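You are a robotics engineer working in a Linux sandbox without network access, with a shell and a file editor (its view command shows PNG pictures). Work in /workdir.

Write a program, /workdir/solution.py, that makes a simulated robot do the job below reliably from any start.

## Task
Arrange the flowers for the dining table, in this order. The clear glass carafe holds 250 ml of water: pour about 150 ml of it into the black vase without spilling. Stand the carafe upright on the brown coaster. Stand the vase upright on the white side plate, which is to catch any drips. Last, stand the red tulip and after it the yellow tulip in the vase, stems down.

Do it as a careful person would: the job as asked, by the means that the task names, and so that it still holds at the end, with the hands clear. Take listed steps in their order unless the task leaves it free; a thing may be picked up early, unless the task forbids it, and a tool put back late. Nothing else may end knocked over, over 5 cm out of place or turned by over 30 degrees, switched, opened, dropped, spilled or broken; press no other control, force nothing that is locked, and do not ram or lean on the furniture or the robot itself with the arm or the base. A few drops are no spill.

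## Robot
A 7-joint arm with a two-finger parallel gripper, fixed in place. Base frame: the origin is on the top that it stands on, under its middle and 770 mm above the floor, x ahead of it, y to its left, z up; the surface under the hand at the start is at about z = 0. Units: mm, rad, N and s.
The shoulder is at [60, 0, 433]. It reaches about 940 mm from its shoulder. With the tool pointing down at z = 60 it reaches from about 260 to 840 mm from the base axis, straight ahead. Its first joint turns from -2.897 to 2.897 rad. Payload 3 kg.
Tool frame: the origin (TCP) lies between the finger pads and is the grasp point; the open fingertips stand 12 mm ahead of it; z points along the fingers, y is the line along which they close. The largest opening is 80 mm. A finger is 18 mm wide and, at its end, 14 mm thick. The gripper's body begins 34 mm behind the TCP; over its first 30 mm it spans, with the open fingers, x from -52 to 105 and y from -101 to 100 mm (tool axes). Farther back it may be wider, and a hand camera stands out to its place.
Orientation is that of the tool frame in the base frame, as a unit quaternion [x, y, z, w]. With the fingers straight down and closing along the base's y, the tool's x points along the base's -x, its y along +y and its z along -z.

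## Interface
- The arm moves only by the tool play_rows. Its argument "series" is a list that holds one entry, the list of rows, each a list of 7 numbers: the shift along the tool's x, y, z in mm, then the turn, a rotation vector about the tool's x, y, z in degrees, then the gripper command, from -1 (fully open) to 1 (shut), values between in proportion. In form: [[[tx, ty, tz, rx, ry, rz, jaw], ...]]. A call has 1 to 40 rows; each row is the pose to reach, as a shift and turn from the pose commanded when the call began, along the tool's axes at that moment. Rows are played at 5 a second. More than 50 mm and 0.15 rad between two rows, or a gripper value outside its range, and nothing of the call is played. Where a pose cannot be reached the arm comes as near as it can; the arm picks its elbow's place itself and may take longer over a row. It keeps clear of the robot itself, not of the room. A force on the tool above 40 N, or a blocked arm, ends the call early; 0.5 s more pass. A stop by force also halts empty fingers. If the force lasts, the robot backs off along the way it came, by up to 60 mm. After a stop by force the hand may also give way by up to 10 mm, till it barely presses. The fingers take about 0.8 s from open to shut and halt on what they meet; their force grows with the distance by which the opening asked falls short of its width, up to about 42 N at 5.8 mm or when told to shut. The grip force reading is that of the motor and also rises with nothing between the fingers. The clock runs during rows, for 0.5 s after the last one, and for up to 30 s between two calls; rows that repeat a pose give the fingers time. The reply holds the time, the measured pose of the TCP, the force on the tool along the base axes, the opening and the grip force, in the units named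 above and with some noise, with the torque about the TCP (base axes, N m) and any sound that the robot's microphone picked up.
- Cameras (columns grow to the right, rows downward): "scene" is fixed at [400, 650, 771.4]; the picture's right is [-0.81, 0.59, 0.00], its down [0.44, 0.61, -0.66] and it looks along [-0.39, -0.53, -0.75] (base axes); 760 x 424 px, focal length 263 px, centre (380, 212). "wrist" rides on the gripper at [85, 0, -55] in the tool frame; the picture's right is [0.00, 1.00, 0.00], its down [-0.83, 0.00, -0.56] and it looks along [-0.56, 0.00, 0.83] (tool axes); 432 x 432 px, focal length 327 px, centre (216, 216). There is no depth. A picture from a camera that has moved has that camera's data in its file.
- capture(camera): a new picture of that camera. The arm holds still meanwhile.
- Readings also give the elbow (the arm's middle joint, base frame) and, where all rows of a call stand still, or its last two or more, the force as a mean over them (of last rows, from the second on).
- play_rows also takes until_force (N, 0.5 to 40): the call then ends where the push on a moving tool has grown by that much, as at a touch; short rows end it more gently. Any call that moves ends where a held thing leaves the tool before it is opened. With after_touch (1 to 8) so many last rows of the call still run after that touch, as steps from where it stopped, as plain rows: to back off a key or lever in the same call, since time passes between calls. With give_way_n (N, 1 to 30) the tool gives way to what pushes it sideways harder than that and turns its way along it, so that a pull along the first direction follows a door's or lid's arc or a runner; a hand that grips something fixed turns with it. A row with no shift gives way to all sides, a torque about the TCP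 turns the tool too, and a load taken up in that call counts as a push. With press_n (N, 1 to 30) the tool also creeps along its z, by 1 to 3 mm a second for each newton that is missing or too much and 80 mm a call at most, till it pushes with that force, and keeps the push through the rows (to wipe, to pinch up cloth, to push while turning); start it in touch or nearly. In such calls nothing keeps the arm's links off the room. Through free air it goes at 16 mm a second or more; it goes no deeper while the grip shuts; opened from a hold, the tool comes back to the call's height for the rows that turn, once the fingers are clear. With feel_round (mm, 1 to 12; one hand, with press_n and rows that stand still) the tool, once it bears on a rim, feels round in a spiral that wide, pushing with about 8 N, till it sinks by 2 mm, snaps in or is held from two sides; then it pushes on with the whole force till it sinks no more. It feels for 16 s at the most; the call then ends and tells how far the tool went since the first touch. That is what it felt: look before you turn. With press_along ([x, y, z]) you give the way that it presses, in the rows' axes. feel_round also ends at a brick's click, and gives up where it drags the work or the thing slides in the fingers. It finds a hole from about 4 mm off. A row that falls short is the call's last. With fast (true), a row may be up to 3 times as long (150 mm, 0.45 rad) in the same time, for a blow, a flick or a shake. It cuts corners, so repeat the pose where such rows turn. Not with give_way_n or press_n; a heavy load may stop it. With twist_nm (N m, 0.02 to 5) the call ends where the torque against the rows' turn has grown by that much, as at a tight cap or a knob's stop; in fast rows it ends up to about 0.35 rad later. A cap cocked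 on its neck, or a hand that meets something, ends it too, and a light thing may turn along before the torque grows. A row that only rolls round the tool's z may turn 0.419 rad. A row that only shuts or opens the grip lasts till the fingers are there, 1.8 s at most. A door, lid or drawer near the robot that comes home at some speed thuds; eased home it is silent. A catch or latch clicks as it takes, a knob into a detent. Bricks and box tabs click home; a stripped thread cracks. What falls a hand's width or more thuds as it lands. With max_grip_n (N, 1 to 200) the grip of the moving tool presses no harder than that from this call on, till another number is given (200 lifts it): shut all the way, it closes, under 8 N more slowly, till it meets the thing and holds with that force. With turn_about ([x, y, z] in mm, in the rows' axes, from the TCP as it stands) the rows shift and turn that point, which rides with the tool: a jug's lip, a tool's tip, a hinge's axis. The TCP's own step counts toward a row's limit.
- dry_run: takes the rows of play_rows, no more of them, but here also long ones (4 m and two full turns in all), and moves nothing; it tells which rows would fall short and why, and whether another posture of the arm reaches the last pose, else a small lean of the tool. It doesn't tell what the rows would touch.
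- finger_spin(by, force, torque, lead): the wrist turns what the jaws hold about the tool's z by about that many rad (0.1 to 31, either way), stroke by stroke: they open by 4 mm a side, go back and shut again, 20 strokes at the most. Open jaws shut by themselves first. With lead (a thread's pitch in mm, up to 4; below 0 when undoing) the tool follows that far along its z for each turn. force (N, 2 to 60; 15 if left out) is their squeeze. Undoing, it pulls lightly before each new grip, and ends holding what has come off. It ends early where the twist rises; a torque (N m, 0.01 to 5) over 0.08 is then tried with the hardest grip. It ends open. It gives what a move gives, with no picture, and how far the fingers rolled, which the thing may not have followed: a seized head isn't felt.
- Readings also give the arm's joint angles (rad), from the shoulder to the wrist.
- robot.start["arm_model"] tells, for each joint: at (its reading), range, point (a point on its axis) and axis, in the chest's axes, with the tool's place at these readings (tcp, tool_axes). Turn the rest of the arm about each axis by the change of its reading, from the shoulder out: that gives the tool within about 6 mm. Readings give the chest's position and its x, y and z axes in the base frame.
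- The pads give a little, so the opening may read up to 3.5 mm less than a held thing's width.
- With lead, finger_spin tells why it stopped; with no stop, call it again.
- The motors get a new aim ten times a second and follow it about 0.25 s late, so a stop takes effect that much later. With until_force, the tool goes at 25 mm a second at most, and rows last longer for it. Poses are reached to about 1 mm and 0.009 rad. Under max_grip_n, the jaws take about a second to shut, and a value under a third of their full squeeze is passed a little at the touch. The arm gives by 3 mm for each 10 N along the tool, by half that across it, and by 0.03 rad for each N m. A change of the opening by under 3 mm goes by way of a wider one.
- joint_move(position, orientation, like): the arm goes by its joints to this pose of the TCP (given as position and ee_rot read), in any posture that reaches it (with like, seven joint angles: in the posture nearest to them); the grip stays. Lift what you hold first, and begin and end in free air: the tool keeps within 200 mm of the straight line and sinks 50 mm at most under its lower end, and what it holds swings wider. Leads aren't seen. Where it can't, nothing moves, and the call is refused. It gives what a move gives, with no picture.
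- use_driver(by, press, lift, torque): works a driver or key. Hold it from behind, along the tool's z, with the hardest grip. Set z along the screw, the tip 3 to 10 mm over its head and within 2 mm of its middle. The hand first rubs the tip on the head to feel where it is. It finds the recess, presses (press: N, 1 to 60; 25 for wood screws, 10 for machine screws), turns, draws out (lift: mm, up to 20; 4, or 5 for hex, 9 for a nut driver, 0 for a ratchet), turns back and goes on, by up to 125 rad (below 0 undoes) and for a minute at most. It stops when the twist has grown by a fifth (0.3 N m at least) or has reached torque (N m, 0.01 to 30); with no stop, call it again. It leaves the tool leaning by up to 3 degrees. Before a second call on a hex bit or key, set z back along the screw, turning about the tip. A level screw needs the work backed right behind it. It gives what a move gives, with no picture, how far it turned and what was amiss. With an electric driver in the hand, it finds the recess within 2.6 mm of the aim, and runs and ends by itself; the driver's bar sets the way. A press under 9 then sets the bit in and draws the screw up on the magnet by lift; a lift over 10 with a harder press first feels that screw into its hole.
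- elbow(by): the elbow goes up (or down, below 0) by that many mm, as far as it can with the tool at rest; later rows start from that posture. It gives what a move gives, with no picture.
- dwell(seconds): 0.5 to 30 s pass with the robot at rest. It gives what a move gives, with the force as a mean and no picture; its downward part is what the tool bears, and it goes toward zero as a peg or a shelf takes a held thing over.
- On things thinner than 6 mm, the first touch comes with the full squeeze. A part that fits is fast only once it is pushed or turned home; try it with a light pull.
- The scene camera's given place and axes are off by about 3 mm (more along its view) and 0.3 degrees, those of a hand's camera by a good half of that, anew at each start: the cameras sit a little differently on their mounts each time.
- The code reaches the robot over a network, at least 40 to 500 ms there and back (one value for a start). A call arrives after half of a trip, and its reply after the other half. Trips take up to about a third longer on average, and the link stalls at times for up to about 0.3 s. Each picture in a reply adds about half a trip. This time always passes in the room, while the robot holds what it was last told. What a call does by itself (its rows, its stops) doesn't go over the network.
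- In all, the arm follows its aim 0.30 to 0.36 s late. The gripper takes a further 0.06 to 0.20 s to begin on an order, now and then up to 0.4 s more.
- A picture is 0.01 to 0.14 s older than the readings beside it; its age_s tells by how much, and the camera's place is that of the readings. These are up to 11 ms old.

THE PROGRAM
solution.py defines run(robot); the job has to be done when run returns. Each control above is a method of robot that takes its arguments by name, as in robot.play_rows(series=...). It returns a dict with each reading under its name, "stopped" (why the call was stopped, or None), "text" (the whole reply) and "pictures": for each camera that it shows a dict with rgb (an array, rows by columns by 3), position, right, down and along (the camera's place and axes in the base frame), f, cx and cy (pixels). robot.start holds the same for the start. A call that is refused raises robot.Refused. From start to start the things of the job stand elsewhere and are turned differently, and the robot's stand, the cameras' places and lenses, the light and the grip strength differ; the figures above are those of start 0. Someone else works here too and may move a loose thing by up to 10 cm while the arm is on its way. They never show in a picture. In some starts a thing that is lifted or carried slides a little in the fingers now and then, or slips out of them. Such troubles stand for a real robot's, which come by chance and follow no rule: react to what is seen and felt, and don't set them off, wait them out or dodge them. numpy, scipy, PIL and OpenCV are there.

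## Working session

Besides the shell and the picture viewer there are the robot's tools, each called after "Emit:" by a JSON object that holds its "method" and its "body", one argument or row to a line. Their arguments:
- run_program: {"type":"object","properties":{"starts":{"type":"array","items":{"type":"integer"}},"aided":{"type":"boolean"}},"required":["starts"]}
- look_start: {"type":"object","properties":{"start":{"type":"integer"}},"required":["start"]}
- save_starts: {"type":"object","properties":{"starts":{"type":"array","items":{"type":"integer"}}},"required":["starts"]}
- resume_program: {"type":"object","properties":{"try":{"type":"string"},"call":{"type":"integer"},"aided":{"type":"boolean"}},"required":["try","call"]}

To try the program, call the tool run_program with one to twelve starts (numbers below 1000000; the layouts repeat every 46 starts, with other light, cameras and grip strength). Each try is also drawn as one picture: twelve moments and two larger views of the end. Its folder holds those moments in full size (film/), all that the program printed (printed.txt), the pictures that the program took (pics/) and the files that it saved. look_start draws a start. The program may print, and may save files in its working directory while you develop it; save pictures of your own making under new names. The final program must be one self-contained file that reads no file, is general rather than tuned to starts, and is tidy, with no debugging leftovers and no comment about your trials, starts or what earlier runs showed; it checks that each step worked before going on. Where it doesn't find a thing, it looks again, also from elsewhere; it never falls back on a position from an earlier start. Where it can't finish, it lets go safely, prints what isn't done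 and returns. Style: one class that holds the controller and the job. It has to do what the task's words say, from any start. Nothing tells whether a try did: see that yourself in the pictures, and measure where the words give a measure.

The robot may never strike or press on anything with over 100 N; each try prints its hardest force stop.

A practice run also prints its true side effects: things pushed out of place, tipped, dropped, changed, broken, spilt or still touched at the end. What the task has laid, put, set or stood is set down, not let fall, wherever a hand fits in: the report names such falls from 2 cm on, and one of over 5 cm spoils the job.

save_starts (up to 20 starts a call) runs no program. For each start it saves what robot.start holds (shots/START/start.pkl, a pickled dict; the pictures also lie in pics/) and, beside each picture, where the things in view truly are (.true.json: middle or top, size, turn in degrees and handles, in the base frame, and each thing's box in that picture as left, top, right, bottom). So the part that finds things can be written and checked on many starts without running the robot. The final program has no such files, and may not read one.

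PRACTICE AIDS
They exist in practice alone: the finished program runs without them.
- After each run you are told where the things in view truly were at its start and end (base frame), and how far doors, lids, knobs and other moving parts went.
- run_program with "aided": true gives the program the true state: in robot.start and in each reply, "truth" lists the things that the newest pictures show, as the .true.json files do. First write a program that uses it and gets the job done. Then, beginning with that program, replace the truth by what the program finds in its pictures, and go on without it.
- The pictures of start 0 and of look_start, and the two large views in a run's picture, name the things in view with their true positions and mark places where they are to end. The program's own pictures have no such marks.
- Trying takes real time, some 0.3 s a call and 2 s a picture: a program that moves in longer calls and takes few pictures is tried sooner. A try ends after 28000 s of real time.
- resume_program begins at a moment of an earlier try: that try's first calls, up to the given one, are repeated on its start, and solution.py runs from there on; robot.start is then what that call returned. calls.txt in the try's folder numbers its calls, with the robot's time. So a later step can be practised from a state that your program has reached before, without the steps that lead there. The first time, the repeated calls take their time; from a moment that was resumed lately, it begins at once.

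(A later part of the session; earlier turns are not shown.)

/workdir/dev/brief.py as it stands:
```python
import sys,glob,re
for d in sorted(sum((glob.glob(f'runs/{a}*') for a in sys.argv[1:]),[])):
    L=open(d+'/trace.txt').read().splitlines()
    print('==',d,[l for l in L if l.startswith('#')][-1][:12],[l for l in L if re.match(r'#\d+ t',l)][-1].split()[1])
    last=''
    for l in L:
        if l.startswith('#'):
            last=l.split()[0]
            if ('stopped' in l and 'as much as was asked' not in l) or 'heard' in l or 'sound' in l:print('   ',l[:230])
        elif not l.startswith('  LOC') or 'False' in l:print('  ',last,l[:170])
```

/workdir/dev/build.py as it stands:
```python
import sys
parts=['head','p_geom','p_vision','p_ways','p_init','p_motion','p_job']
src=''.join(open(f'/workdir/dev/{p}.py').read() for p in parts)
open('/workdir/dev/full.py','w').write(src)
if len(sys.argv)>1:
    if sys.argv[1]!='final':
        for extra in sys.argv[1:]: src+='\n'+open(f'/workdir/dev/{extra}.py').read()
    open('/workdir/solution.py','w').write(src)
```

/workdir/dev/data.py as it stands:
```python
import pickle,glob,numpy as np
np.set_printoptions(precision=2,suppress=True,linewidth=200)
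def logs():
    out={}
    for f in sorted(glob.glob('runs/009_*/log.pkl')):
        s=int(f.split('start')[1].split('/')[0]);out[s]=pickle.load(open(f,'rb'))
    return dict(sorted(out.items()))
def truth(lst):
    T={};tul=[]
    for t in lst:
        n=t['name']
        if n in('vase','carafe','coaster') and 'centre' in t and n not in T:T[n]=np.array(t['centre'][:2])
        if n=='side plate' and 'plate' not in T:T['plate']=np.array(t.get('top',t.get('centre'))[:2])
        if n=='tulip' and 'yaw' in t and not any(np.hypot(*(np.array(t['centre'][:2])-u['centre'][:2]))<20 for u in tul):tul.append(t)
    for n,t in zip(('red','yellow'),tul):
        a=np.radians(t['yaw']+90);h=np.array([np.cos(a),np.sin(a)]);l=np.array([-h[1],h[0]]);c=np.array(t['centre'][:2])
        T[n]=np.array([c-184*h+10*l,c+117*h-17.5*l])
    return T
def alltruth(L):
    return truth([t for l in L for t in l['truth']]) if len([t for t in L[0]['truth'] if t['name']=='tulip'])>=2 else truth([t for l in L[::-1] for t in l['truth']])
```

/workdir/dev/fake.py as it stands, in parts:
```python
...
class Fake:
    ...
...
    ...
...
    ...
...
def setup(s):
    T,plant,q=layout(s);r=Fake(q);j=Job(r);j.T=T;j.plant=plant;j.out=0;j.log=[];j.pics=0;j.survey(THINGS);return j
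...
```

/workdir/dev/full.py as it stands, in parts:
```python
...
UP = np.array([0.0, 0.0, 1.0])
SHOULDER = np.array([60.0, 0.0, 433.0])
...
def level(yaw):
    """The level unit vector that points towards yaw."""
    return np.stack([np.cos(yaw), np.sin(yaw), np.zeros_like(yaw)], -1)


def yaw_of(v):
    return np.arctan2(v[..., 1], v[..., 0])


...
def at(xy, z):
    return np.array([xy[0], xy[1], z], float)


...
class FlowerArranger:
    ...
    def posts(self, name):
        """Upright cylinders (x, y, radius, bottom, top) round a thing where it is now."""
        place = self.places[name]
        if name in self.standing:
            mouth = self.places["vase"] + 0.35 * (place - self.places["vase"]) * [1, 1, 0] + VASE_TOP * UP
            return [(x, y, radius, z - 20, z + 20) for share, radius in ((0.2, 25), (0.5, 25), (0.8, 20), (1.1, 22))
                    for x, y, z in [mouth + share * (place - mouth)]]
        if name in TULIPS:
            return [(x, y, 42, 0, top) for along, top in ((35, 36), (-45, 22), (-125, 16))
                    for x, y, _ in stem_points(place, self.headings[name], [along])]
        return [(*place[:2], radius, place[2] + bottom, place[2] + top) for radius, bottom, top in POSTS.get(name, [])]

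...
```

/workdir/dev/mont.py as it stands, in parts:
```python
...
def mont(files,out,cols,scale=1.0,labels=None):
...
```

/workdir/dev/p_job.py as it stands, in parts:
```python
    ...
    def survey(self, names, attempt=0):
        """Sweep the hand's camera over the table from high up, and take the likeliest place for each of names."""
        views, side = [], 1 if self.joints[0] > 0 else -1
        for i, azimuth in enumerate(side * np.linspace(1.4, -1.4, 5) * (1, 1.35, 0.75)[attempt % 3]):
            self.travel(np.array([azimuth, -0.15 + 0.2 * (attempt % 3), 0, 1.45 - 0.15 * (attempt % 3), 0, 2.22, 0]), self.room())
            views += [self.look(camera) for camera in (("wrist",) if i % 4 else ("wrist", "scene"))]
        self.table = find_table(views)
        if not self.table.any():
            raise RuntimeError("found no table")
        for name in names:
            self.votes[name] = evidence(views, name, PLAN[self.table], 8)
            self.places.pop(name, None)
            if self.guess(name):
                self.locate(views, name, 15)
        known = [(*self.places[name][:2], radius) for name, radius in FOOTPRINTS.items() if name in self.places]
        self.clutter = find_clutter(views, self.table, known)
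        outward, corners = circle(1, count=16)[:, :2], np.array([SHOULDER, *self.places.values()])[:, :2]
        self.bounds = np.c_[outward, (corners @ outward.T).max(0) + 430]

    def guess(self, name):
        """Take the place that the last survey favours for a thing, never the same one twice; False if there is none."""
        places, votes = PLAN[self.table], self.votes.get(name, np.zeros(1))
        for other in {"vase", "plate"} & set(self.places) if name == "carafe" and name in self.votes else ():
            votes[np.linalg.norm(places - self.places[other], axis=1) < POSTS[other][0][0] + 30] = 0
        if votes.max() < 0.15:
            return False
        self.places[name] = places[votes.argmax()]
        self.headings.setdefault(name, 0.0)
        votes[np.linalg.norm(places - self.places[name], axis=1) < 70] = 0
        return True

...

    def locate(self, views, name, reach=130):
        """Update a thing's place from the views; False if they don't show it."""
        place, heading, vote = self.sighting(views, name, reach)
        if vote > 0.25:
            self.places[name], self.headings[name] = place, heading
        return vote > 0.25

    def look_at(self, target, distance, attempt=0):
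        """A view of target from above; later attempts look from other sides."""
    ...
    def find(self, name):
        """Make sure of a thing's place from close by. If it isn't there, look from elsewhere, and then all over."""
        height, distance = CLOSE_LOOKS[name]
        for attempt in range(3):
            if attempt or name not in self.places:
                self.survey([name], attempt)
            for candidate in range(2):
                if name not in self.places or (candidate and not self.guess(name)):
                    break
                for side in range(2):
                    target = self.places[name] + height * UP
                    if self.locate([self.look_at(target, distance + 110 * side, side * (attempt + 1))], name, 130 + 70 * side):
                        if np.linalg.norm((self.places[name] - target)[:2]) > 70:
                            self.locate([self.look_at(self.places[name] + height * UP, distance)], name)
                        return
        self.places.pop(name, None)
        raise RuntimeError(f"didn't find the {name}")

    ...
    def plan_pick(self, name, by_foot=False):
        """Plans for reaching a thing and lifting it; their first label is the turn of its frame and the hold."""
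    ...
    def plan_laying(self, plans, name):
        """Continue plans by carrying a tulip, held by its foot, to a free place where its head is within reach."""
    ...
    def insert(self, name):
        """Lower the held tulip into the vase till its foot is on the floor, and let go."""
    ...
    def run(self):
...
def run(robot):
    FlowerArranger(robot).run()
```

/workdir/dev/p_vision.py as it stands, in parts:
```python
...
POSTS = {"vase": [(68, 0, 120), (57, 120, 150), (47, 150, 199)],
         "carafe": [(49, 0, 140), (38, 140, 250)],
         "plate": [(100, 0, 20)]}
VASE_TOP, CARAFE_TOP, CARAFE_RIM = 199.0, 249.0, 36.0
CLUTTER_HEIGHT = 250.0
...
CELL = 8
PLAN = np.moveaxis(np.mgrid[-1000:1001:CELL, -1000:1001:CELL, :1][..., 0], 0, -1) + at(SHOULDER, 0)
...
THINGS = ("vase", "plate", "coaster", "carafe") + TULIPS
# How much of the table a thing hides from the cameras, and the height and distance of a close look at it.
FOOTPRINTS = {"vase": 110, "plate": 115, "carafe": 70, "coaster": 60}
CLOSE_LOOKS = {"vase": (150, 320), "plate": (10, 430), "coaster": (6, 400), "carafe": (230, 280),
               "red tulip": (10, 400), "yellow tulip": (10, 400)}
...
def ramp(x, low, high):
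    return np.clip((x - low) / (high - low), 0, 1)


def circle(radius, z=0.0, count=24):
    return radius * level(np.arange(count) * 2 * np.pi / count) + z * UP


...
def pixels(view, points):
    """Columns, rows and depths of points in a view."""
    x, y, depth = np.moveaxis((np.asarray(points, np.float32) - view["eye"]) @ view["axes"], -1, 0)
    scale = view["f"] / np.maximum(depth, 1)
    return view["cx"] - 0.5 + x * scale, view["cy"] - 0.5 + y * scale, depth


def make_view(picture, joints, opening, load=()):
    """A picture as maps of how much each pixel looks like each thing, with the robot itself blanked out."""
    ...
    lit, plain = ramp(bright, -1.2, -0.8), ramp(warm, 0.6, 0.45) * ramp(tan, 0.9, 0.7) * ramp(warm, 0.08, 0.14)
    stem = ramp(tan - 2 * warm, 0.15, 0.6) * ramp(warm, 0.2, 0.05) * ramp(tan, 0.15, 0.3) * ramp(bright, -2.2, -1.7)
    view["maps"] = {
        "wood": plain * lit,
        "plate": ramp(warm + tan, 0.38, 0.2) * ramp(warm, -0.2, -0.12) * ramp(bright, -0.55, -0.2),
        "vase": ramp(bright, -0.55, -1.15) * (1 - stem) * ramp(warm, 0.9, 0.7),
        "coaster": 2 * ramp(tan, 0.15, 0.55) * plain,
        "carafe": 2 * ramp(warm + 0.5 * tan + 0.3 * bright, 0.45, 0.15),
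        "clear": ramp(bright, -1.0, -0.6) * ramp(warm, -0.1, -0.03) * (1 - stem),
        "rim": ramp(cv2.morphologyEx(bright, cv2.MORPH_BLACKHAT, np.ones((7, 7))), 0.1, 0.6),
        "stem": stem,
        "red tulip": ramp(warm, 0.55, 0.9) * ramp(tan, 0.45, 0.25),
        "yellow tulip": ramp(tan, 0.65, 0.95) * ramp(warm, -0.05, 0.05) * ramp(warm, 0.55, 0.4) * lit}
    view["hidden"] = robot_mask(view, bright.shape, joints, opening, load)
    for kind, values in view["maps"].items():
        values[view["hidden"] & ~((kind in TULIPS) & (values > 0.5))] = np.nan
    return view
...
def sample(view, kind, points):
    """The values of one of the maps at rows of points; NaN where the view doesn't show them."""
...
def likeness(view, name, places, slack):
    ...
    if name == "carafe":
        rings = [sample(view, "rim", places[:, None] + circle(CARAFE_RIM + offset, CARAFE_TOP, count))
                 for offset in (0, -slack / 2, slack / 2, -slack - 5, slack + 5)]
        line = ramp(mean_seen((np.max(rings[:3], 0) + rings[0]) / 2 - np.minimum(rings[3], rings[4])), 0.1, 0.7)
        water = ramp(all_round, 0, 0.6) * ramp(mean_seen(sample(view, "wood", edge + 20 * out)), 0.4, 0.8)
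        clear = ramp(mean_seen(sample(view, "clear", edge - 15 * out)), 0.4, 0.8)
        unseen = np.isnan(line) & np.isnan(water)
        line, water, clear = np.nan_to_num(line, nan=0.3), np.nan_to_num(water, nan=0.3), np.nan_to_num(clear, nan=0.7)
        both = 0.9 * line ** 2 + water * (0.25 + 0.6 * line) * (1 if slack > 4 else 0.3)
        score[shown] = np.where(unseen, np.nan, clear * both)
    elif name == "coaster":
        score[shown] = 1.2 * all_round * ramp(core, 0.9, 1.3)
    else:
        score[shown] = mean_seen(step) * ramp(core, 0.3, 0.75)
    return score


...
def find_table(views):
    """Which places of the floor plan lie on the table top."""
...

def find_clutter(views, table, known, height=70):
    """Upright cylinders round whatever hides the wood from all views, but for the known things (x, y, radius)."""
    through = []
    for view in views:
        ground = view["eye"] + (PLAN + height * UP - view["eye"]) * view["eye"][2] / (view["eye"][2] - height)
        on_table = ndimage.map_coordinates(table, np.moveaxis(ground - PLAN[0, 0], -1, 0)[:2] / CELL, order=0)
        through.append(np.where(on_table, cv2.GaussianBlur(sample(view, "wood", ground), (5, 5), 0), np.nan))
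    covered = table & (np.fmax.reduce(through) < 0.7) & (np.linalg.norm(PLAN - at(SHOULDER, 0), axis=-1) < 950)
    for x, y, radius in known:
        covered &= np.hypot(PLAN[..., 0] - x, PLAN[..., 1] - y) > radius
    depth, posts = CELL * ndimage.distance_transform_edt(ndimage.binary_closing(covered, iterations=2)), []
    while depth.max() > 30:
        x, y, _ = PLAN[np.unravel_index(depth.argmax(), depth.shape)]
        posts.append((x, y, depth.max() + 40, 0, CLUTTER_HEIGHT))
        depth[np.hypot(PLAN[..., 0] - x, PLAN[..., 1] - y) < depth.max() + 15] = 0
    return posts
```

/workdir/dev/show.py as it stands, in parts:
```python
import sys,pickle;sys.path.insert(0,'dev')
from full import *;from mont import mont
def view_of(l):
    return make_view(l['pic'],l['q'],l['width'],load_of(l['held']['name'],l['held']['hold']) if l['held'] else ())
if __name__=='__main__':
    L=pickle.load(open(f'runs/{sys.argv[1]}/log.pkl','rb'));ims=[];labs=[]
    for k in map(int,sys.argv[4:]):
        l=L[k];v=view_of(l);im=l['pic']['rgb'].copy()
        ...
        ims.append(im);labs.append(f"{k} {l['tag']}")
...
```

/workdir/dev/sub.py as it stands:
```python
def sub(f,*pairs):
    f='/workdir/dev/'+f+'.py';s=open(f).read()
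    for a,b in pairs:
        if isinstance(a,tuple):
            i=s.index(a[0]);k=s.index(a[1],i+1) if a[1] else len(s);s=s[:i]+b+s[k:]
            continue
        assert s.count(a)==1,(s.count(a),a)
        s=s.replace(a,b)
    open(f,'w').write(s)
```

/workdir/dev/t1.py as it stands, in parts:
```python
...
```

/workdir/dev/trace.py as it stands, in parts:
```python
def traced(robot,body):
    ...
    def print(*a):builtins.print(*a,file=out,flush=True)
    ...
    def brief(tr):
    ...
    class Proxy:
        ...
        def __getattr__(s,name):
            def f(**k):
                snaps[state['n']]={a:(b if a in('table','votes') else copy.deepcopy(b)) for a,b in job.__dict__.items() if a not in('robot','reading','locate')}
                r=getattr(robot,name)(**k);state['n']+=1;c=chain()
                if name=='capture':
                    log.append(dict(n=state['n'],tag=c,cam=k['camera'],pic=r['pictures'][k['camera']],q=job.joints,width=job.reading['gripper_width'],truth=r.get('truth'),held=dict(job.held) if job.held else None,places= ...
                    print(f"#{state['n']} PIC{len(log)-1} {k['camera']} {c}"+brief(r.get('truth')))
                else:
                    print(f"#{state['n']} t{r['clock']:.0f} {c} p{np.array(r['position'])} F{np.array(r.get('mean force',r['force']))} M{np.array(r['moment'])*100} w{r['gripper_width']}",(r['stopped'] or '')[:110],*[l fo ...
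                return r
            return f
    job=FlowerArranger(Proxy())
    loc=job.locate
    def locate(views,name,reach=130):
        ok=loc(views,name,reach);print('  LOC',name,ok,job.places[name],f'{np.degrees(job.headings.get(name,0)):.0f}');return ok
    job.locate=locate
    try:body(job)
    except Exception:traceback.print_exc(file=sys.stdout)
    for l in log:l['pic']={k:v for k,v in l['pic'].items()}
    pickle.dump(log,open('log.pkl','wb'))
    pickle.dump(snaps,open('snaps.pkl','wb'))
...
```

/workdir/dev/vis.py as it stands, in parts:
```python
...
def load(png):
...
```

```bash
cd /workdir && cat > dev/e1.py <<'E'
from sub import sub
sub('p_vision',('ramp(warm, -0.1, -0.03) * (1 - stem)','ramp(warm, 0.0, 0.07) * (1 - stem)'))
sub('p_job',('''        for other in {"vase", "plate"} & set(self.places) if name == "carafe" and name in self.votes else ():
            votes[np.linalg.norm(places - self.places[other], axis=1) < POSTS[other][0][0] + 30] = 0
''',''),
('''    def locate(self, views, name, reach=130):''','''    def locate(self, views, name, reach=130, needed=0.25):'''),
('''        if vote > 0.25:
            self.places[name], self.headings[name] = place, heading
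        return vote > 0.25''','''        if vote > needed:
            self.places[name], self.headings[name] = place, heading
        return vote > needed'''),
('''                    if self.locate([self.look_at(target, distance + 110 * side, side * (attempt + 1))], name, 130 + 70 * side):
''','''                    view = self.look_at(target, distance + 110 * side, side * (attempt + 1))
                    if self.locate([view], name, 130 + 70 * side, 0.4):
'''),
("            for candidate in range(2):","            for candidate in range(3):"))
s=open('trace.py').read()
i=s.index("    loc=job.locate");k=s.index("    try:body")
s=s[:i]+'''    sig=job.sighting
    def sighting(views,name,reach):
        r=sig(views,name,reach);print('  LOC',name,r[0],f'{np.degrees(r[1]):.0f} v{r[2]:.2f}','False' if r[2]<.4 and reach>20 and len(views[0]['hidden'][0])<500 else '');return r
    job.sighting=sighting
'''+s[k:]
s=s.replace("'reading','locate'","'reading','sighting'")
open('trace.py','w').write(s)
E
cd dev && python3 e1.py && cd .. && python3 dev/build.py && python3 dev/t1.py | grep -v clear; python3 dev/ev3.py 009 010 012 | cut -c1-100; cat dev/fake.py
```

```text
010_start1 [-0.7  0.8  0. ] 0.65
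012_start0 [1.9 1.  0. ] 0.65
012_start3 [ 0.3 -2.3  0. ] 0.65
012_start4 [-0.5 -1.5  0. ] 0.65
009_start1/ survey 3.52/1.19 (-108,360) 0.8s scene 0.92/0.22 close 1.01|1.2 false 0.16 10 596.0 80.0
009_start10 survey 1.06/0.47 (60,288) 0.8s scene 0.22/-0.04 close 1.21|0.7 false 0.11 9 164.0 -56.0
009_start12 survey 3.21/0.51 (-60,456) 0.7s scene 0.61/-0.02 close 1.02|2.0 false 0.14 10 668.0 264.
009_start14 survey 4.15/0.98 (180,320) 0.9s scene 1.22/-0.07 close 1.19|1.2 false 0.24 9 572.0 64.0
009_start15 survey 0.43/0.25 (-148,-328) 0.7s scene -0.11/-0.05 close 1.50|1.2 false 0.12 9 452.0 -5
009_start16 survey 3.46/1.32 (324,-40) 0.9s scene 1.06/0.00 close 1.04|1.6 false 0.26 9 524.0 400.0
009_start20 survey 0.56/0.35 (92,304) 0.8s scene 0.09/-0.01 close 1.26|2.2 false 0.17 10 812.0 128.0
009_start24 survey 1.94/0.65 (-156,296) 0.6s scene 0.25/-0.06 close 0.91|1.8 false 0.1 12 628.0 184.
009_start3/ survey 3.42/1.01 (804,400) 0.7s scene 0.69/-0.00 close 0.99|2.1 false 0.14 12 60.0 416.0
009_start30 survey 5.11/1.33 (788,328) 0.7s scene 0.70/-0.03 close 1.50|1.1 false 0.25 10 364.0 456.
009_start33 survey 1.15/0.83 (484,24) 0.8s scene -0.05/0.00 close 1.42|1.3 false 0.13 8 444.0 -96.0
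009_start6/ survey 3.62/0.79 (708,400) 0.7s scene 0.85/-0.04 close 1.16|1.9 false 0.18 9 308.0 512.0
010_start1/ survey 3.30/0.57 (-108,360) 0.7s scene 0.93/0.23 close 1.08|1.1 0.79|1.1 0.87|1.6 1.30|4
012_start0/ survey 3.86/0.28 (76,-248) 0.8s scene 0.55/-0.01 close 1.02|1.1 1.23|0.8 1.39|4.0 false 
012_start2/ survey 2.81/0.51 (748,-224) 0.7s scene 0.65/-0.08 close false 0.24 8 468.0 280.0
012_start3/ survey 2.72/0.63 (804,400) 0.6s scene 0.69/-0.00 close 1.03|1.7 1.04|1.8 0.76|1.1 false 
012_start4/ survey 2.00/0.31 (212,-56) 0.8s scene 0.60/-0.08 close 1.14|2.7 0.96|2.7 0.64|4.1 false 
import os;os.environ['OMP_NUM_THREADS']='1';os.environ['OPENBLAS_NUM_THREADS']='1'
import sys,json,pickle,time,io,contextlib,glob;sys.path.insert(0,'dev')
from data import *
from full import *
import full
def layout(s):
    lst=[t for f in ('scene','wrist') for t in json.load(open(f'shots/{s}/pics/000_{f}.true.json'))['things']]
    for f in glob.glob(f'runs/00[89]_start{s}/log.pkl'):lst+=[t for l in pickle.load(open(f,'rb')) for t in l['truth']]
    T=truth(lst);pl=[t['centre'] for t in lst if 'succ' in t['name'] and 'centre' in t]
    return T,pl[:1],np.array(pickle.load(open(f'shots/{s}/start.pkl','rb'))['joint angles'])
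class Fake:
    class Refused(Exception):pass
    def __init__(s,q):s.q=q;s.w=80;s.t=0;s.calls=0;s.start=s.read()
    def read(s,stopped=None):
        T=tool_pose(s.q);s.calls+=1
        return {'position':T[:3,3],'ee_rot':Rotation.from_matrix(T[:3,:3]).as_quat(),'joint angles':s.q,'gripper_width':s.w,'stopped':stopped}
    def play_rows(s,series,**k):
        T=tool_pose(s.q);R=np.array(series[0]);assert len(R)<=40
        d=np.diff(np.r_[np.zeros((1,7)),R],axis=0);assert np.linalg.norm(d[:,:3],axis=1).max()<=50,'long row'
        rr=Rotation.from_rotvec(np.r_[np.zeros((1,3)),R[:,3:6]],degrees=True);assert (rr[:-1].inv()*rr[1:]).magnitude().max()<=0.15,'long turn'
        for r in R:
            G=T@pose(r[:3],Rotation.from_rotvec(r[3:6],degrees=True).as_matrix());s.t+=.2
            q=s.q[None]
            for _ in range(4):q,m=step_towards(q,G[None])
            if m[0]>0.01 or joint_room(q[0])<0:return s.read('short')
            s.q=q[0]
        s.t+=.5;return s.read()
    def joint_move(s,position,orientation,like):s.q=np.array(like);s.t+=3;return s.read()
class Job(FlowerArranger):
    def look(s,c):s.robot.t+=.3;s.pics+=1
    def survey(s,names,attempt=0):
        side=1 if s.joints[0]>0 else -1
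        for a in side*np.linspace(1.4,-1.4,5):s.travel(np.array([a,-.15,0,1.45,0,2.22,0]),s.room())
        for n in THINGS:
            if n in TULIPS:
                a,b=s.T[n.split()[0]];s.places[n]=at(b,0);s.headings[n]=yaw_of(b-a)
            else:s.places[n]=at(s.T[n],0)
        pts=np.array([p[:2] for p in s.places.values()]+[s.T[n][0] for n in('red','yellow')]+[SHOULDER[:2]]);m=np.zeros(PLAN.shape[:2],np.uint8)
        cv2.fillConvexPoly(m,cv2.convexHull(np.int32(((pts-PLAN[0,0,:2])/CELL)[:,::-1])),1);s.table=ndimage.binary_dilation(m,iterations=5)&((PLAN<STAND_PLATE[0])|(PLAN>STAND_PLATE[1]))[...,:2].any(-1)
        s.clutter=[(p[0],p[1],115,0,250) for p in s.plant]
        outward, corners = circle(1, count=16)[:, :2], np.array([SHOULDER, *s.places.values()])[:, :2]
        s.bounds = np.c_[outward, (corners @ outward.T).max(0) + 430]
    def locate(s,*a,**k):return True
    def sighting(s,v,n,r):return s.places[n],s.headings.get(n,0),1
    def watch(s):s.pics+=1;return []
    def balance(s):pass
    def check_grip(s,*a):return False
    def hand_over_weight(s):pass
    def lower(s,frame,force):s.play([frame]);return 0
    def find_in_vase(s,names):
        s.look_at(s.places["vase"]+260*UP,400);n=names[-1];d=s.places[n]-s.places['vase'];s.places[n]=s.places['vase']+95*level(yaw_of(d))+320*UP;return names
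    def weigh(s,t):
        s.robot.t+=t
        if s.held and s.held['name']=='carafe':s.out=max(s.out,22*(np.degrees(np.arccos(np.clip((s.tool@inverse(s.held['hold']))[2,2],-1,1)))-88))
        return 7.5-s.out*NEWTON_PER_ML
    def set_opening(s,w,rows=2):
        n=s.target;s.robot.w=w if w else np.mean(GRIPPED_WIDTH[n]);s.reading=s.robot.read()
    def pick_up(s,n,*a,**k):s.target=n;super().pick_up(n,*a,**k)
    def go_to_best(s,plans,room,what):
        p=super().go_to_best(plans,room,what)
        if 'look' not in what:s.log.append(f"{what.split()[1][:4]} {p.cost:.2f}")
        return p
    def play(s,frames,*a,**k):
        if s.held and s.held['name'] in POSTS and len(frames)>8:s.log.append(f"h{max((f@inverse(s.held['hold']))[2,3] for f in frames[2:-4]):.0f}")
        return super().play(frames,*a,**k)
def one(s,jit=0):
    T,plant,q=layout(s);r=Fake(q);j=Job(r);j.T=T;j.plant=plant;j.out=0;j.log=[];j.pics=0;t0=time.time()
    o=io.StringIO()
    with contextlib.redirect_stdout(o):j.run()
    lines=[l for l in o.getvalue().splitlines() if not l.startswith(('tilt','poured'))]
    return f'{s:2d} {time.time()-t0:4.0f}s sim {r.t:3.0f}s calls {r.calls} pics {j.pics} '+' '.join(j.log[:14])+' | '+' | '.join(dict.fromkeys(lines))[:260]
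def terms(j,q,room):
    load,posts,near_posts=room;q=np.atleast_2d(q)
    link,centres,radii=ball_centres(q,load);is_load=(np.arange(len(link))>=len(ARM_BALLS))[link>=2]
    outer,sized,arm=centres[:,link>=2],radii[link>=2],(link>=2)&(link<6)
    outside=np.maximum(np.maximum(STAND_PLATE[0]-outer,outer-STAND_PLATE[1]),0)
    D=dict(posts=gap_to_posts(outer,sized,posts)/50,near=gap_to_posts(centres[:,arm],radii[arm],near_posts)/50,floor=(outer[...,2]-sized+np.where(is_load,40,12)).min(1)/50,
      bounds=(j.bounds[:,2]-(outer[...,:2]@j.bounds[:,:2].T+sized[:,None]).max(1)).min(1)/50,plate=(np.linalg.norm(outside,axis=2)-sized+12*is_load).min(1)/40,
      sposts=gap_to_posts(outer,sized,STAND_POSTS)/40,self1=gap_between(centres,radii,link>=5,link<=2)/40,self2=gap_between(centres,radii,link==6,(link==3)|(np.arange(len(link))==13))/40,joint=joint_room(q)/.25)
    return {k:round(float(v.min()),2) for k,v in D.items() if v.min()<1}
def setup(s):
    T,plant,q=layout(s);r=Fake(q);j=Job(r);j.T=T;j.plant=plant;j.out=0;j.log=[];j.pics=0;j.survey(THINGS);return j
if __name__=='__main__':
    from multiprocessing import Pool
    S=[int(a) for a in sys.argv[1:]] or range(36)
    with Pool(2) as p:
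        for l in p.imap(one,S):print(l,flush=True)
```

```bash
cd /workdir && cat > dev/e1.py <<'E'
from sub import sub
sub('p_vision',('ramp(warm, 0.0, 0.07) * (1 - stem)','ramp(warm, -0.06, 0.0) * (1 - stem)'),
('both = 0.9 * line ** 2 + water * (0.25 + 0.6 * line) * (1 if slack > 4 else 0.3)','both = 0.4 * line + water * (0.25 + 0.8 * line) if slack > 4 else line * (0.9 * line + 0.2 * water)'))
s=open('fake.py').read()
s=s.replace("def watch(s):","def watch(s,*a):")
i=s.index("    def find_in_vase");k=s.index("    def weigh")
s=s[:i]+'''    def find_in_vase(s,n):
        s.look_at(s.places["vase"]+260*UP,400);d=s.places[n]-s.places['vase'];s.places[n]=s.places['vase']+95*level(yaw_of(d))+320*UP;return True
'''+s[k:]
open('fake.py','w').write(s)
E
cd dev && python3 e1.py && cd .. && python3 dev/build.py && python3 dev/t1.py | grep -v clear; python3 dev/ev3.py 009 010 012 | cut -c1-90; cat > dev/t2.py <<'E'
import sys,pickle;sys.path.insert(0,'dev')
from fake import *
sn=None
L=pickle.load(open('runs/012_start4/log.pkl','rb'))
j=setup(4);l=L[26];j.places=dict(l['places']);j.headings=dict(l['headings']);j.robot.q=l['q'];j.reading=j.robot.read();j.covered=['plate','coaster']
V=[view_of(x) for x in L[:7]] if 0 else [make_view(x['pic'],x['q'],x['width']) for x in L[:7]]
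j.table=find_table(V);known=[(*L[7]['places'][n][:2],r) for n,r in FOOTPRINTS.items()];j.clutter=find_clutter(V,j.table,known);print(np.round(j.clutter))
P=j.plan_pick('red tulip');print(len(P),[round(p.cost,2) for p in P[:3]])
P=j.plan_pick('red tulip',True);print(len(P),[round(p.cost,2) for p in P[:3]])
print(len(j.plan_laying(P,'red tulip')))
im=np.uint8(j.table)*255;cv2.imwrite('dev/m.png',cv2.resize(im,None,fx=2,fy=2))
print(j.places)
E
python3 dev/t2.py
```

```text
010_start1 [-0.7  0.8  0. ] 0.65
012_start0 [1.9 1.  0. ] 0.65
012_start3 [ 0.3 -2.3  0. ] 0.65
012_start4 [-0.4 -1.4  0. ] 0.65
009_start1/ survey 3.57/0.27 (516,232) 0.8s scene 0.88/0.16 close 0.78|1.2 false 0.36 7 11
009_start10 survey 1.53/0.18 (380,-432) 0.8s scene 0.31/-0.03 close 0.85|0.8 false 0.19 9 
009_start12 survey 3.44/0.14 (-68,408) 0.7s scene 0.67/-0.01 close 0.79|2.1 false 0.19 7 2
009_start14 survey 3.61/0.15 (-324,-680) 0.8s scene 0.98/-0.05 close 0.82|1.2 false 0.33 9
009_start15 survey 0.93/0.06 (-556,-88) 0.7s scene 0.03/-0.05 close 1.20|1.3 false 0.19 9 
009_start16 survey 3.27/0.38 (604,576) 0.9s scene 0.96/0.00 close 0.77|1.6 false 0.36 9 52
009_start20 survey 0.92/0.11 (156,-80) 0.8s scene 0.16/-0.01 close 0.90|2.2 false 0.36 10 
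009_start24 survey 1.96/0.15 (-156,296) 0.6s scene 0.34/-0.06 close 0.85|1.8 false 0.25 9 
009_start3/ survey 3.73/0.50 (988,552) 0.7s scene 0.72/0.05 close 0.75|2.1 false 0.33 9 42
009_start30 survey 4.94/0.22 (788,328) 0.7s scene 0.73/-0.01 close 1.20|1.1 false 0.36 8 9
009_start33 survey 3.04/0.32 (484,16) 0.8s scene 0.56/0.00 close 1.10|1.3 false 0.22 8 444
009_start6/ survey 3.71/0.08 (180,168) 0.7s scene 0.83/-0.02 close 0.86|1.9 false 0.36 9 5
010_start1/ survey 3.44/0.03 (156,56) 0.8s scene 0.88/0.18 close 0.76|1.1 0.74|1.1 0.82|1.
012_start0/ survey 3.57/0.37 (-4,-400) 0.9s scene 0.62/0.05 close 0.75|1.1 1.06|0.8 1.15|4
012_start2/ survey 3.14/0.28 (748,-224) 0.8s scene 0.69/-0.07 close false 0.34 8 468.0 288
012_start3/ survey 3.15/0.33 (996,552) 0.7s scene 0.72/0.05 close 0.76|1.7 0.95|1.8 0.77|1
012_start4/ survey 2.28/0.06 (-244,-760) 0.8s scene 0.66/-0.08 close 0.79|2.7 0.90|2.7 0.6
[[ 148. -336.  112.    0.  250.]
 [ 220. -608.   74.    0.  250.]
 [ 756. -120.   73.    0.  250.]
 [ 860.    0.   73.    0.  250.]]
0 []
0 []
0
{'plate': array([292.04,  16.29,   0.  ]), 'coaster': array([292.72, 303.13,   0.  ]), 'red tulip': array([903.26, 162.33,   0.  ]), 'yellow tulip': array([979.56,  83.47,   0.  ]), 'carafe': array([292.72, 302.47,   6.  ]), 'vase': array([290.6 ,  18.79,   6.  ])}
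```

```bash
cd /workdir && cat > dev/e1.py <<'E'
from sub import sub
sub('p_vision',
('''# How much of the table a thing hides from the cameras, and the height and distance of a close look at it.
FOOTPRINTS = {"vase": 110, "plate": 115, "carafe": 70, "coaster": 60}
''','''# The height and distance of a close look at a thing.
'''),
(('def find_clutter',None),'''def find_clutter(views, table, known, height=70):
    """Upright cylinders round whatever hides the wood from all views, but for the known balls (x, y, z, radius)."""
    through = []
    for view in views:
        wood = view["maps"]["wood"].copy()
        for u, v, depth, radius in zip(*pixels(view, known[:, :3]), known[:, 3]):
            if depth > 100:
                cv2.circle(wood, (int(u), int(v)), int(view["f"] * radius / depth), np.nan, -1)
        ground = view["eye"] + (PLAN + height * UP - view["eye"]) * view["eye"][2] / (view["eye"][2] - height)
        on_table = ndimage.map_coordinates(table, np.moveaxis(ground - PLAN[0, 0], -1, 0)[:2] / CELL, order=0)
        seen = sample({**view, "maps": {"wood": wood}}, "wood", ground)
        through.append(np.where(on_table, cv2.GaussianBlur(seen, (3, 3), 0), np.nan))
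    covered = table & (np.fmax.reduce(through) < 0.7) & (np.linalg.norm(PLAN - at(SHOULDER, 0), axis=-1) < 950)
    depth, posts = CELL * ndimage.distance_transform_edt(ndimage.binary_closing(covered, iterations=2)), []
    while depth.max() > 30:
        x, y, _ = PLAN[np.unravel_index(depth.argmax(), depth.shape)]
        posts.append((x, y, depth.max() + 40, 0, CLUTTER_HEIGHT))
        depth[np.hypot(PLAN[..., 0] - x, PLAN[..., 1] - y) < depth.max() + 15] = 0
    return posts
'''))
sub('p_job',
('''        known = [(*self.places[name][:2], radius) for name, radius in FOOTPRINTS.items() if name in self.places]
        self.clutter = find_clutter(views, self.table, known)
''','''        known = [(x, y, z, radius + 10) for name in self.places for x, y, radius, bottom, top in self.posts(name)
                 for z in np.arange(bottom + 10, top + 5, 30)]
        self.clutter = find_clutter(views, self.table, np.reshape(known, (-1, 4)))
'''),('130 + 70 * side, 0.4)','130 + 70 * side, 0.45)'))
sub('p_motion',('''            return [(x, y, 42, 0, top) for along, top in ((35, 36), (-45, 22), (-125, 16))
''','''            return [(x, y, radius, 0, top) for along, radius, top in TULIP_POSTS
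'''))
sub('p_vision',('''         "plate": [(100, 0, 20)]}
''','''         "plate": [(100, 0, 20)],
         "coaster": [(50, 0, 6)]}
# The same for a lying tulip: distance from the base of its head, radius, top.
TULIP_POSTS = [(35, 42, 36), (-45, 42, 22), (-125, 42, 16), (-195, 30, 13), (-245, 22, 11), (-285, 22, 9)]
'''))
E
cd dev && python3 e1.py && cd .. && python3 dev/build.py && cat > dev/ev1.py <<'E'
import sys,pickle,glob,time;sys.path.insert(0,'dev')
from show import *
class R:start={}
class J(FlowerArranger):
    joints=np.zeros(7)
    def travel(s,*a):pass
    def look(s,c):
        l=s.L.pop(0);return make_view(l['pic'],l['q'],l['width'])
for f in sorted(sum((glob.glob(f'runs/{a}*/log.pkl') for a in sys.argv[1:]),[])):
    L=pickle.load(open(f,'rb'))
    if len(L)<8:continue
    j=J(R);j.L=L[:7];t0=time.time();j.survey(THINGS)
    pl=[t for l in L for t in l['truth'] if 'succ' in t['name'] and 'centre' in t]
    print(f[5:16],f'{time.time()-t0:.0f}s',len(j.places),np.int32(j.clutter)[:,:3].tolist() if j.clutter else '',np.int32(pl[0]['centre']+pl[0]['size']) if pl else '',flush=True)
E
python3 dev/ev1.py 009 010 012
```

```text
009_start1/ 3s 6 [[-676, 424, 131], [-276, 272, 119], [-676, 272, 111], [-436, 256, 86], [-372, 256, 83], [-668, 536, 80], [-476, 416, 80], [-516, 264, 75], [-564, 464, 73], [-588, 264, 72]] [-253  279  112  191  149  224]
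009_start10 4s 6 [[12, 344, 105]] [ 13 351 112 191 149 224]
009_start12 3s 6 [[-140, 496, 118]] [-129  492  112  191  149  224]
009_start14 4s 6 [[12, -264, 104], [-484, -352, 80], [-436, -320, 80]] [   3 -270  112  191  149  224]
009_start15 3s 6 [[-244, -344, 120]] [-239 -343  112  191  149  224]
009_start16 4s 6 [[356, -232, 104], [644, -352, 72], [644, -304, 72]] 
009_start20 4s 6 [[4, 336, 104]] 
009_start24 3s 6 [[-212, 304, 75]] [-253  279  112  191  149  224]
009_start3/ 3s 6 [[900, 344, 83]] 
009_start30 3s 6 [[636, 616, 75], [932, 280, 75]] 
009_start33 4s 6 [[76, -408, 105]] [  74 -412  112  191  149  224]
009_start6/ 3s 6 [[900, 336, 86], [644, 680, 72]] [939 343 112 191 149 224]
010_start1/ 3s 6 [[-676, 440, 125], [-268, 272, 119], [-660, 264, 100], [-692, 336, 93], [-436, 256, 86], [-364, 256, 86], [-668, 544, 80], [-524, 264, 75], [-564, 464, 73], [-468, 416, 72]] [-253  279  112  191  149  224]
012_start0/ 3s 6 [[-420, -312, 125], [4, -264, 104], [-388, -408, 90], [-500, -248, 80]] [   3 -270  112  191  149  224]
012_start2/ 3s 6 [[868, -400, 88], [916, -336, 72]] [ 907 -422  112  191  149  224]
012_start3/ 3s 6 [[900, 344, 83]] 
012_start4/ 3s 6 [[148, -336, 108], [228, -600, 80], [748, -120, 80]] [ 144 -341  112  191  149  224]
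```

```bash
cd /workdir && cat > dev/t1.py <<'E'
import sys;sys.argv=sys.argv[:1];exec(open('dev/ev1.py').read())
L=pickle.load(open('runs/012_start4/log.pkl','rb'));j=J(R);j.L=L[:7];j.survey(THINGS);print(j.places,j.headings)
ims=[]
for k in (3,4,6):
    l=L[k];v=make_view(l['pic'],l['q'],l['width']);im=l['pic']['rgb'].copy()
    im[np.nan_to_num(v['maps']['wood'],nan=1)<.7]//=2
    for x,y,r,_,h in j.clutter:cv2.polylines(im,[np.int32(np.stack(pixels(v,circle(r-40,70)+[x,y,0])[:2],1))],True,(0,255,0))
    ims.append(im)
mont(ims,'dev/m.png',3,0.8,['']*3)
E
python3 dev/t1.py
```

```text
{'vase': array([ 518.94635756, -102.70960418,    0.        ]), 'plate': array([292.05707448,  19.83587206,   0.        ]), 'coaster': array([292.58667004, 307.30828376,   0.        ]), 'carafe': array([529.23270253, 533.20815384,   0.        ]), 'red tulip': array([903.2566089 , 162.33450588,   0.        ]), 'yellow tulip': array([979.55701178,  83.46516358,   0.        ])} {'vase': 0.0, 'plate': 0.0, 'coaster': 0.0, 'carafe': 0.0, 'red tulip': np.float64(0.6984887244047713), 'yellow tulip': np.float64(0.6967229813706182)}
```

View /workdir/dev/m.png

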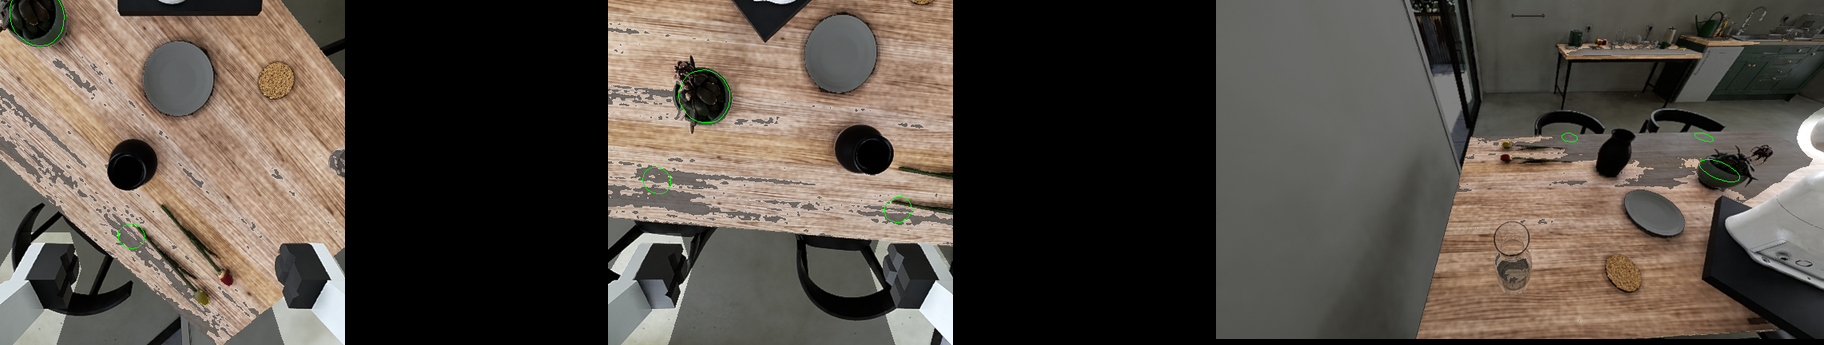

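```bash
cd /workdir && cat > dev/e1.py <<'E'
from sub import sub
sub('p_vision',
('''        wood = view["maps"]["wood"].copy()
''','''        bare = view["maps"]["bare"].copy()
'''),('cv2.circle(wood,','cv2.circle(bare,'),('{"wood": wood}}, "wood", ground','{"bare": bare}}, "bare", ground'),
('''        "wood": plain * lit,
''','''        "wood": plain * lit,
        "bare": np.maximum(plain * lit, ramp(warm, 0.01, 0.06) * ramp(bright, -0.5, -0.25)),
'''))
E
cd dev && python3 e1.py && cd .. && python3 dev/build.py && python3 dev/ev1.py 009 010 012
```

```text
009_start1/ 4s 6 [[-260, 272, 112], [-348, 248, 85]] [-253  279  112  191  149  224]
009_start10 4s 6 [[12, 344, 105]] [ 13 351 112 191 149 224]
009_start12 4s 6 [[-132, 496, 113]] [-129  492  112  191  149  224]
009_start14 4s 6 [[12, -264, 104]] [   3 -270  112  191  149  224]
009_start15 3s 6 [[-244, -344, 112]] [-239 -343  112  191  149  224]
009_start16 4s 6 [[356, -232, 100]] 
009_start20 4s 6 [[12, 336, 100]] 
009_start24 3s 6 [[-212, 304, 73]] [-253  279  112  191  149  224]
009_start3/ 3s 6 [[900, 336, 80]] 
009_start30 3s 6 [[924, 288, 73]] 
009_start33 4s 6 [[84, -416, 104]] [  74 -412  112  191  149  224]
009_start6/ 3s 6 [[900, 336, 86]] [939 343 112 191 149 224]
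010_start1/ 4s 6 [[-260, 272, 112], [-356, 248, 80]] [-253  279  112  191  149  224]
012_start0/ 4s 6 [[4, -264, 104]] [   3 -270  112  191  149  224]
012_start2/ 4s 6 [[868, -408, 86]] [ 907 -422  112  191  149  224]
012_start3/ 3s 6 [[900, 344, 83]] 
012_start4/ 4s 6 [[148, -336, 104]] [ 144 -341  112  191  149  224]
```

```bash
cd /workdir && python3 dev/build.py trace && time python3 dev/fake.py | cut -c1-200 | awk '{print}' | sed 's/sim.*pics [0-9]*//' 
```

```text
 0   20s  cara 0.27 h42 h173 h221 h42 vase 0.64 h42 red 0.36 the 0.20 yell 0.83 the 0.56 | all done
 1   13s  cara 0.25 h173 h221 vase 0.12 h42 red 0.26 the 0.19 yell 0.63 the 0.56 | all done
 2   11s  cara 0.56 h173 h221 h245 vase 0.12 h42 red 0.25 the 0.13 yell 0.53 the 0.47 | all done
 3   12s  cara 0.27 h173 h221 h42 vase 0.14 h42 red 0.18 the 0.13 yell 0.61 the 0.49 | all done
 4   22s  cara 0.31 h42 h173 h221 h42 vase 0.32 h42 red 0.69 red 0.27 the 0.20 yell 0.96 yell 0.63 the 0.56 | all done
 5   11s  cara 0.28 h42 h173 h221 h42 vase 0.25 h42 red 0.31 the 0.20 yell 0.76 the 0.64 | all done
 6   10s  cara 0.60 h173 h221 h245 vase 0.14 h42 red 0.19 the 0.13 yell 0.57 the 0.50 | all done
 7   12s  cara 0.35 h173 h221 h42 vase 0.12 h42 red 0.32 the 0.19 yell 0.69 yell 0.63 the 0.54 | all done
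 8   11s  cara 0.34 h42 h173 h221 vase 0.46 h140 red 0.26 the 0.19 yell 0.64 the 0.55 | all done
 9   11s  cara 0.33 h42 h173 h221 h42 vase 0.09 h42 red 0.31 the 0.19 yell 0.62 the 0.55 | all done
10   11s  cara 0.25 h42 h173 h221 h42 vase 0.10 h42 red 0.26 the 0.19 yell 0.62 the 0.54 | all done
11   12s  cara 0.25 h42 h173 h221 h42 vase 0.09 h42 red 0.45 the 0.20 yell 0.95 yell 0.59 the 0.52 | all done
12   11s  cara 0.24 h42 h173 h221 h42 vase 0.19 h42 red 0.31 the 0.23 yell 0.73 the 0.58 | all done
13   11s  cara 0.38 h173 h221 h42 vase 0.13 h42 red 0.31 the 0.19 yell 0.62 the 0.55 | all done
14   22s  cara 0.64 h173 h221 h42 vase 0.51 h42 red 0.36 the 0.20 yell 0.81 the 0.55 | all done
15   14s  cara 0.57 h42 h173 h221 vase 0.11 h42 red 0.60 the 0.20 yell 0.79 yell 0.65 the 0.54 | all done
16   10s  cara 0.50 h42 h173 h221 h42 vase 0.12 h42 red 0.58 the 0.20 yell 0.80 yell 0.63 the 0.53 | all done
17   11s  cara 0.35 h42 h173 h221 vase 0.30 h42 red 0.28 the 0.21 yell 0.64 the 0.56 | all done
18   11s  cara 0.32 h173 h221 h42 vase 0.16 h42 red 0.42 the 0.21 yell 0.80 yell 0.62 the 0.53 | all done
19   12s  cara 0.23 h173 h221 h42 vase 0.11 h42 red 0.26 the 0.19 yell 0.62 the 0.54 | all done
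20   11s  cara 0.25 h173 h221 h42 vase 0.09 h42 red 0.24 the 0.17 yell 0.60 the 0.53 | all done
21   12s  cara 0.27 h42 h173 h221 vase 0.10 h42 red 0.30 the 0.18 yell 0.63 the 0.54 | all done
22   11s  cara 0.25 h173 h221 h42 vase 0.10 h42 red 0.27 the 0.19 yell 0.62 the 0.55 | all done
23   12s  cara 0.25 h173 h221 h42 vase 0.11 h42 red 0.31 the 0.19 yell 0.69 yell 0.62 the 0.54 | all done
24   10s  cara 0.28 h42 h173 h221 h42 vase 0.38 h42 red 0.28 the 0.21 yell 0.64 the 0.56 | all done
25   11s  cara 0.56 h245 h173 h221 vase 0.12 h42 red 0.25 the 0.14 yell 0.54 the 0.48 | all done
26   11s  cara 0.24 h173 h221 h42 vase 0.14 h42 red 0.27 the 0.19 yell 0.65 the 0.55 | all done
27   12s  cara 0.27 h42 h173 h221 h42 vase 0.11 h42 red 0.45 the 0.18 yell 0.79 yell 0.76 the 0.53 | all done
28   13s  cara 0.27 h42 h173 h221 h42 vase 0.11 h42 red 0.49 the 0.20 yell 0.80 yell 0.63 the 0.53 | all done
29   13s  cara 0.42 h42 h173 h221 h42 vase 0.11 h42 red 0.31 the 0.19 yell 0.69 yell 0.62 the 0.54 | all done
30    9s  cara 0.30 h173 h221 h42 vase 0.07 h42 red 0.24 the 0.13 yell 0.54 the 0.49 | all done
31   12s  cara 0.27 h42 h173 h221 h42 vase 0.39 h42 red 0.32 the 0.20 yell 0.64 the 0.56 | all done
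32   11s  cara 0.25 h173 h221 h42 vase 0.20 h42 red 0.31 the 0.22 yell 0.69 the 0.59 | all done
33   15s  cara 0.62 h42 h173 h221 h140 vase 0.33 h42 red 0.42 the 0.18 yell 0.69 yell 0.65 the 0.54 | all done
34   11s  cara 0.26 h173 h221 h42 vase 0.10 h42 red 0.32 the 0.20 yell 0.62 the 0.55 | all done
35   11s  cara 0.56 h140 h173 h221 h42 vase 0.10 h42 red 0.19 the 0.13 yell 0.67 the 0.62 | all done
real	3m46.893s
user	7m13.488s
sys	0m3.588s
```

Emit:
{"method": "run_program", "body": {
  "starts": [2,4,5,7,8,10],
  "aided": true
}}

```text
start 2: the program ran to its end; ended at 444 s after 190 calls; force stops 0; side effects: none; picture: runs/013_start2/film.png
truly, at the start (base frame, mm): carafe middle [304.0, 136.0, 125.0], turned 45.0 degrees; vase middle [443.0, 25.0, 100.0], turned -168.0 degrees; coaster middle [370.0, -388.0, 3.0], turned -117.0 degrees; side plate top [687.0, -206.0, 6.0], turned 165.0 degrees; tulip middle [480.0, 241.0, 8.0], turned 45.0 degrees; tulip middle [559.0, 319.0, 9.0], turned 45.0 degrees
truly, at the end (base frame, mm): carafe middle [371.0, -388.0, 131.0], turned 11.0 degrees; vase middle [686.0, -203.0, 106.0], turned 138.0 degrees; coaster middle [370.0, -388.0, 3.0], turned -117.0 degrees; tulip middle [699.0, -185.0, 183.0], turned 92.0 degrees; tulip middle [711.0, -195.0, 185.0], turned 46.0 degrees
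poured 153 ml
all done

start 4: the program ran to its end; ended at 482 s after 237 calls; force stops 0; side effects: none; picture: runs/013_start4/film.png
truly, at the start (base frame, mm): carafe middle [530.0, 532.0, 125.0], turned -27.0 degrees; vase middle [520.0, -107.0, 100.0], turned -127.0 degrees; coaster middle [295.0, 302.0, 3.0], turned 153.0 degrees; side plate top [293.0, 18.0, 6.0], turned -139.0 degrees; tulip middle [807.0, 85.0, 8.0], turned -45.0 degrees; tulip middle [885.0, 7.0, 9.0], turned -45.0 degrees
truly, at the end (base frame, mm): carafe middle [297.0, 301.0, 131.0], turned 55.0 degrees; vase middle [293.0, 20.0, 106.0], turned -141.0 degrees; coaster middle [294.0, 303.0, 3.0], turned 153.0 degrees; side plate top [294.0, 18.0, 6.0], turned -139.0 degrees; tulip middle [276.0, 4.0, 184.0], turned -85.0 degrees; vase top [293.0, 20.0, 14.0], turned -141.0 degrees; tulip middle [270.0, 28.0, 183.0], turned -162.0 degrees
poured 145 ml
all done

start 5: the program ran to its end; ended at 566 s after 269 calls; force stops 0; side effects: none; picture: runs/013_start5/film.png
truly, at the start (base frame, mm): carafe middle [284.0, 458.0, 125.0], turned 35.0 degrees; vase middle [484.0, 316.0, 100.0], turned 102.0 degrees; coaster middle [102.0, 565.0, 3.0], turned 149.0 degrees; side plate top [40.0, 299.0, 6.0], turned -22.0 degrees; tulip middle [531.0, 90.0, 8.0], turned -90.0 degrees; tulip middle [531.0, -21.0, 9.0], turned -90.0 degrees
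truly, at the end (base frame, mm): carafe middle [97.0, 572.0, 131.0], turned 121.0 degrees; vase middle [38.0, 303.0, 106.0], turned -147.0 degrees; coaster middle [103.0, 565.0, 3.0], turned 150.0 degrees; tulip middle [58.0, 283.0, 193.0], turned -83.0 degrees; tulip middle [532.0, -13.0, 9.0], turned -91.0 degrees
poured 150 ml
trying to stand the yellow tulip in the vase: the arm can't reach the yellow tulip
trying to stand the yellow tulip in the vase: the arm can't reach the yellow tulip
trying to stand the yellow tulip in the vase: the arm can't reach the yellow tulip
trying to stand the yellow tulip in the vase: the arm can't reach the yellow tulip
not done: stand the yellow tulip in the vase

start 7: the program ran to its end; ended at 469 s after 251 calls; force stops 0; side effects: none; picture: runs/013_start7/film.png
truly, at the start (base frame, mm): carafe middle [631.0, 254.0, 125.0], turned -114.0 degrees; vase middle [495.0, 163.0, 100.0], turned 28.0 degrees; coaster middle [132.0, 302.0, 3.0], turned 58.0 degrees; side plate top [311.0, -140.0, 6.0], turned 59.0 degrees; tulip middle [736.0, 86.0, 8.0], turned -45.0 degrees; tulip middle [814.0, 8.0, 9.0], turned -45.0 degrees
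truly, at the end (base frame, mm): carafe middle [125.0, 306.0, 131.0], turned -147.0 degrees; vase middle [310.0, -138.0, 106.0], turned 12.0 degrees; coaster middle [133.0, 301.0, 3.0], turned 58.0 degrees; tulip middle [293.0, -160.0, 192.0], turned -155.0 degrees; tulip middle [692.0, 9.0, 9.0], turned -45.0 degrees
poured 171 ml
trying to stand the yellow tulip in the vase: the arm can't reach the yellow tulip
trying to stand the yellow tulip in the vase: the arm can't reach the yellow tulip
trying to stand the yellow tulip in the vase: the arm can't reach the yellow tulip
trying to stand the yellow tulip in the vase: the arm can't reach the yellow tulip
not done: stand the yellow tulip in the vase

start 8: the program ran to its end; ended at 468 s after 204 calls; force stops 0; side effects: none; picture: runs/013_start8/film.png
truly, at the start (base frame, mm): carafe middle [640.0, 454.0, 125.0], turned 114.0 degrees; vase middle [468.0, 290.0, 100.0], turned 102.0 degrees; coaster middle [295.0, 413.0, 3.0], turned 111.0 degrees; side plate top [50.0, 306.0, 6.0], turned 55.0 degrees; tulip middle [531.0, 90.0, 8.0], turned -90.0 degrees; tulip middle [531.0, -21.0, 9.0], turned -90.0 degrees
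truly, at the end (base frame, mm): carafe middle [296.0, 413.0, 131.0], turned 146.0 degrees; vase middle [49.0, 303.0, 106.0], turned 177.0 degrees; coaster middle [295.0, 413.0, 3.0], turned 111.0 degrees; side plate top [50.0, 306.0, 6.0], turned 55.0 degrees; tulip middle [59.0, 280.0, 185.0], turned -29.0 degrees; vase top [49.0, 303.0, 14.0], turned 177.0 degrees; tulip middle [32.0, 287.0, 194.0], turned -142.0 degrees
poured 153 ml
all done

start 10: the program ran to its end; ended at 395 s after 197 calls; force stops 0; side effects: none; picture: runs/013_start10/film.png
truly, at the start (base frame, mm): carafe middle [822.0, -131.0, 125.0], turned -140.0 degrees; vase middle [439.0, 33.0, 100.0], turned 93.0 degrees; coaster middle [613.0, 296.0, 3.0], turned -36.0 degrees; side plate top [286.0, 195.0, 6.0], turned -54.0 degrees; tulip middle [439.0, -312.0, 8.0], turned -135.0 degrees; tulip middle [361.0, -390.0, 9.0], turned -135.0 degrees
truly, at the end (base frame, mm): carafe middle [601.0, 274.0, 131.0], turned -132.0 degrees; vase middle [282.0, 194.0, 106.0], turned 115.0 degrees; coaster middle [613.0, 296.0, 3.0], turned -36.0 degrees; side plate top [286.0, 195.0, 6.0], turned -54.0 degrees; tulip middle [294.0, 177.0, 183.0], turned 19.0 degrees; tulip middle [280.0, 168.0, 186.0], turned -72.0 degrees
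the coaster has been moved
poured 149 ml
the carafe has been moved
all done
```

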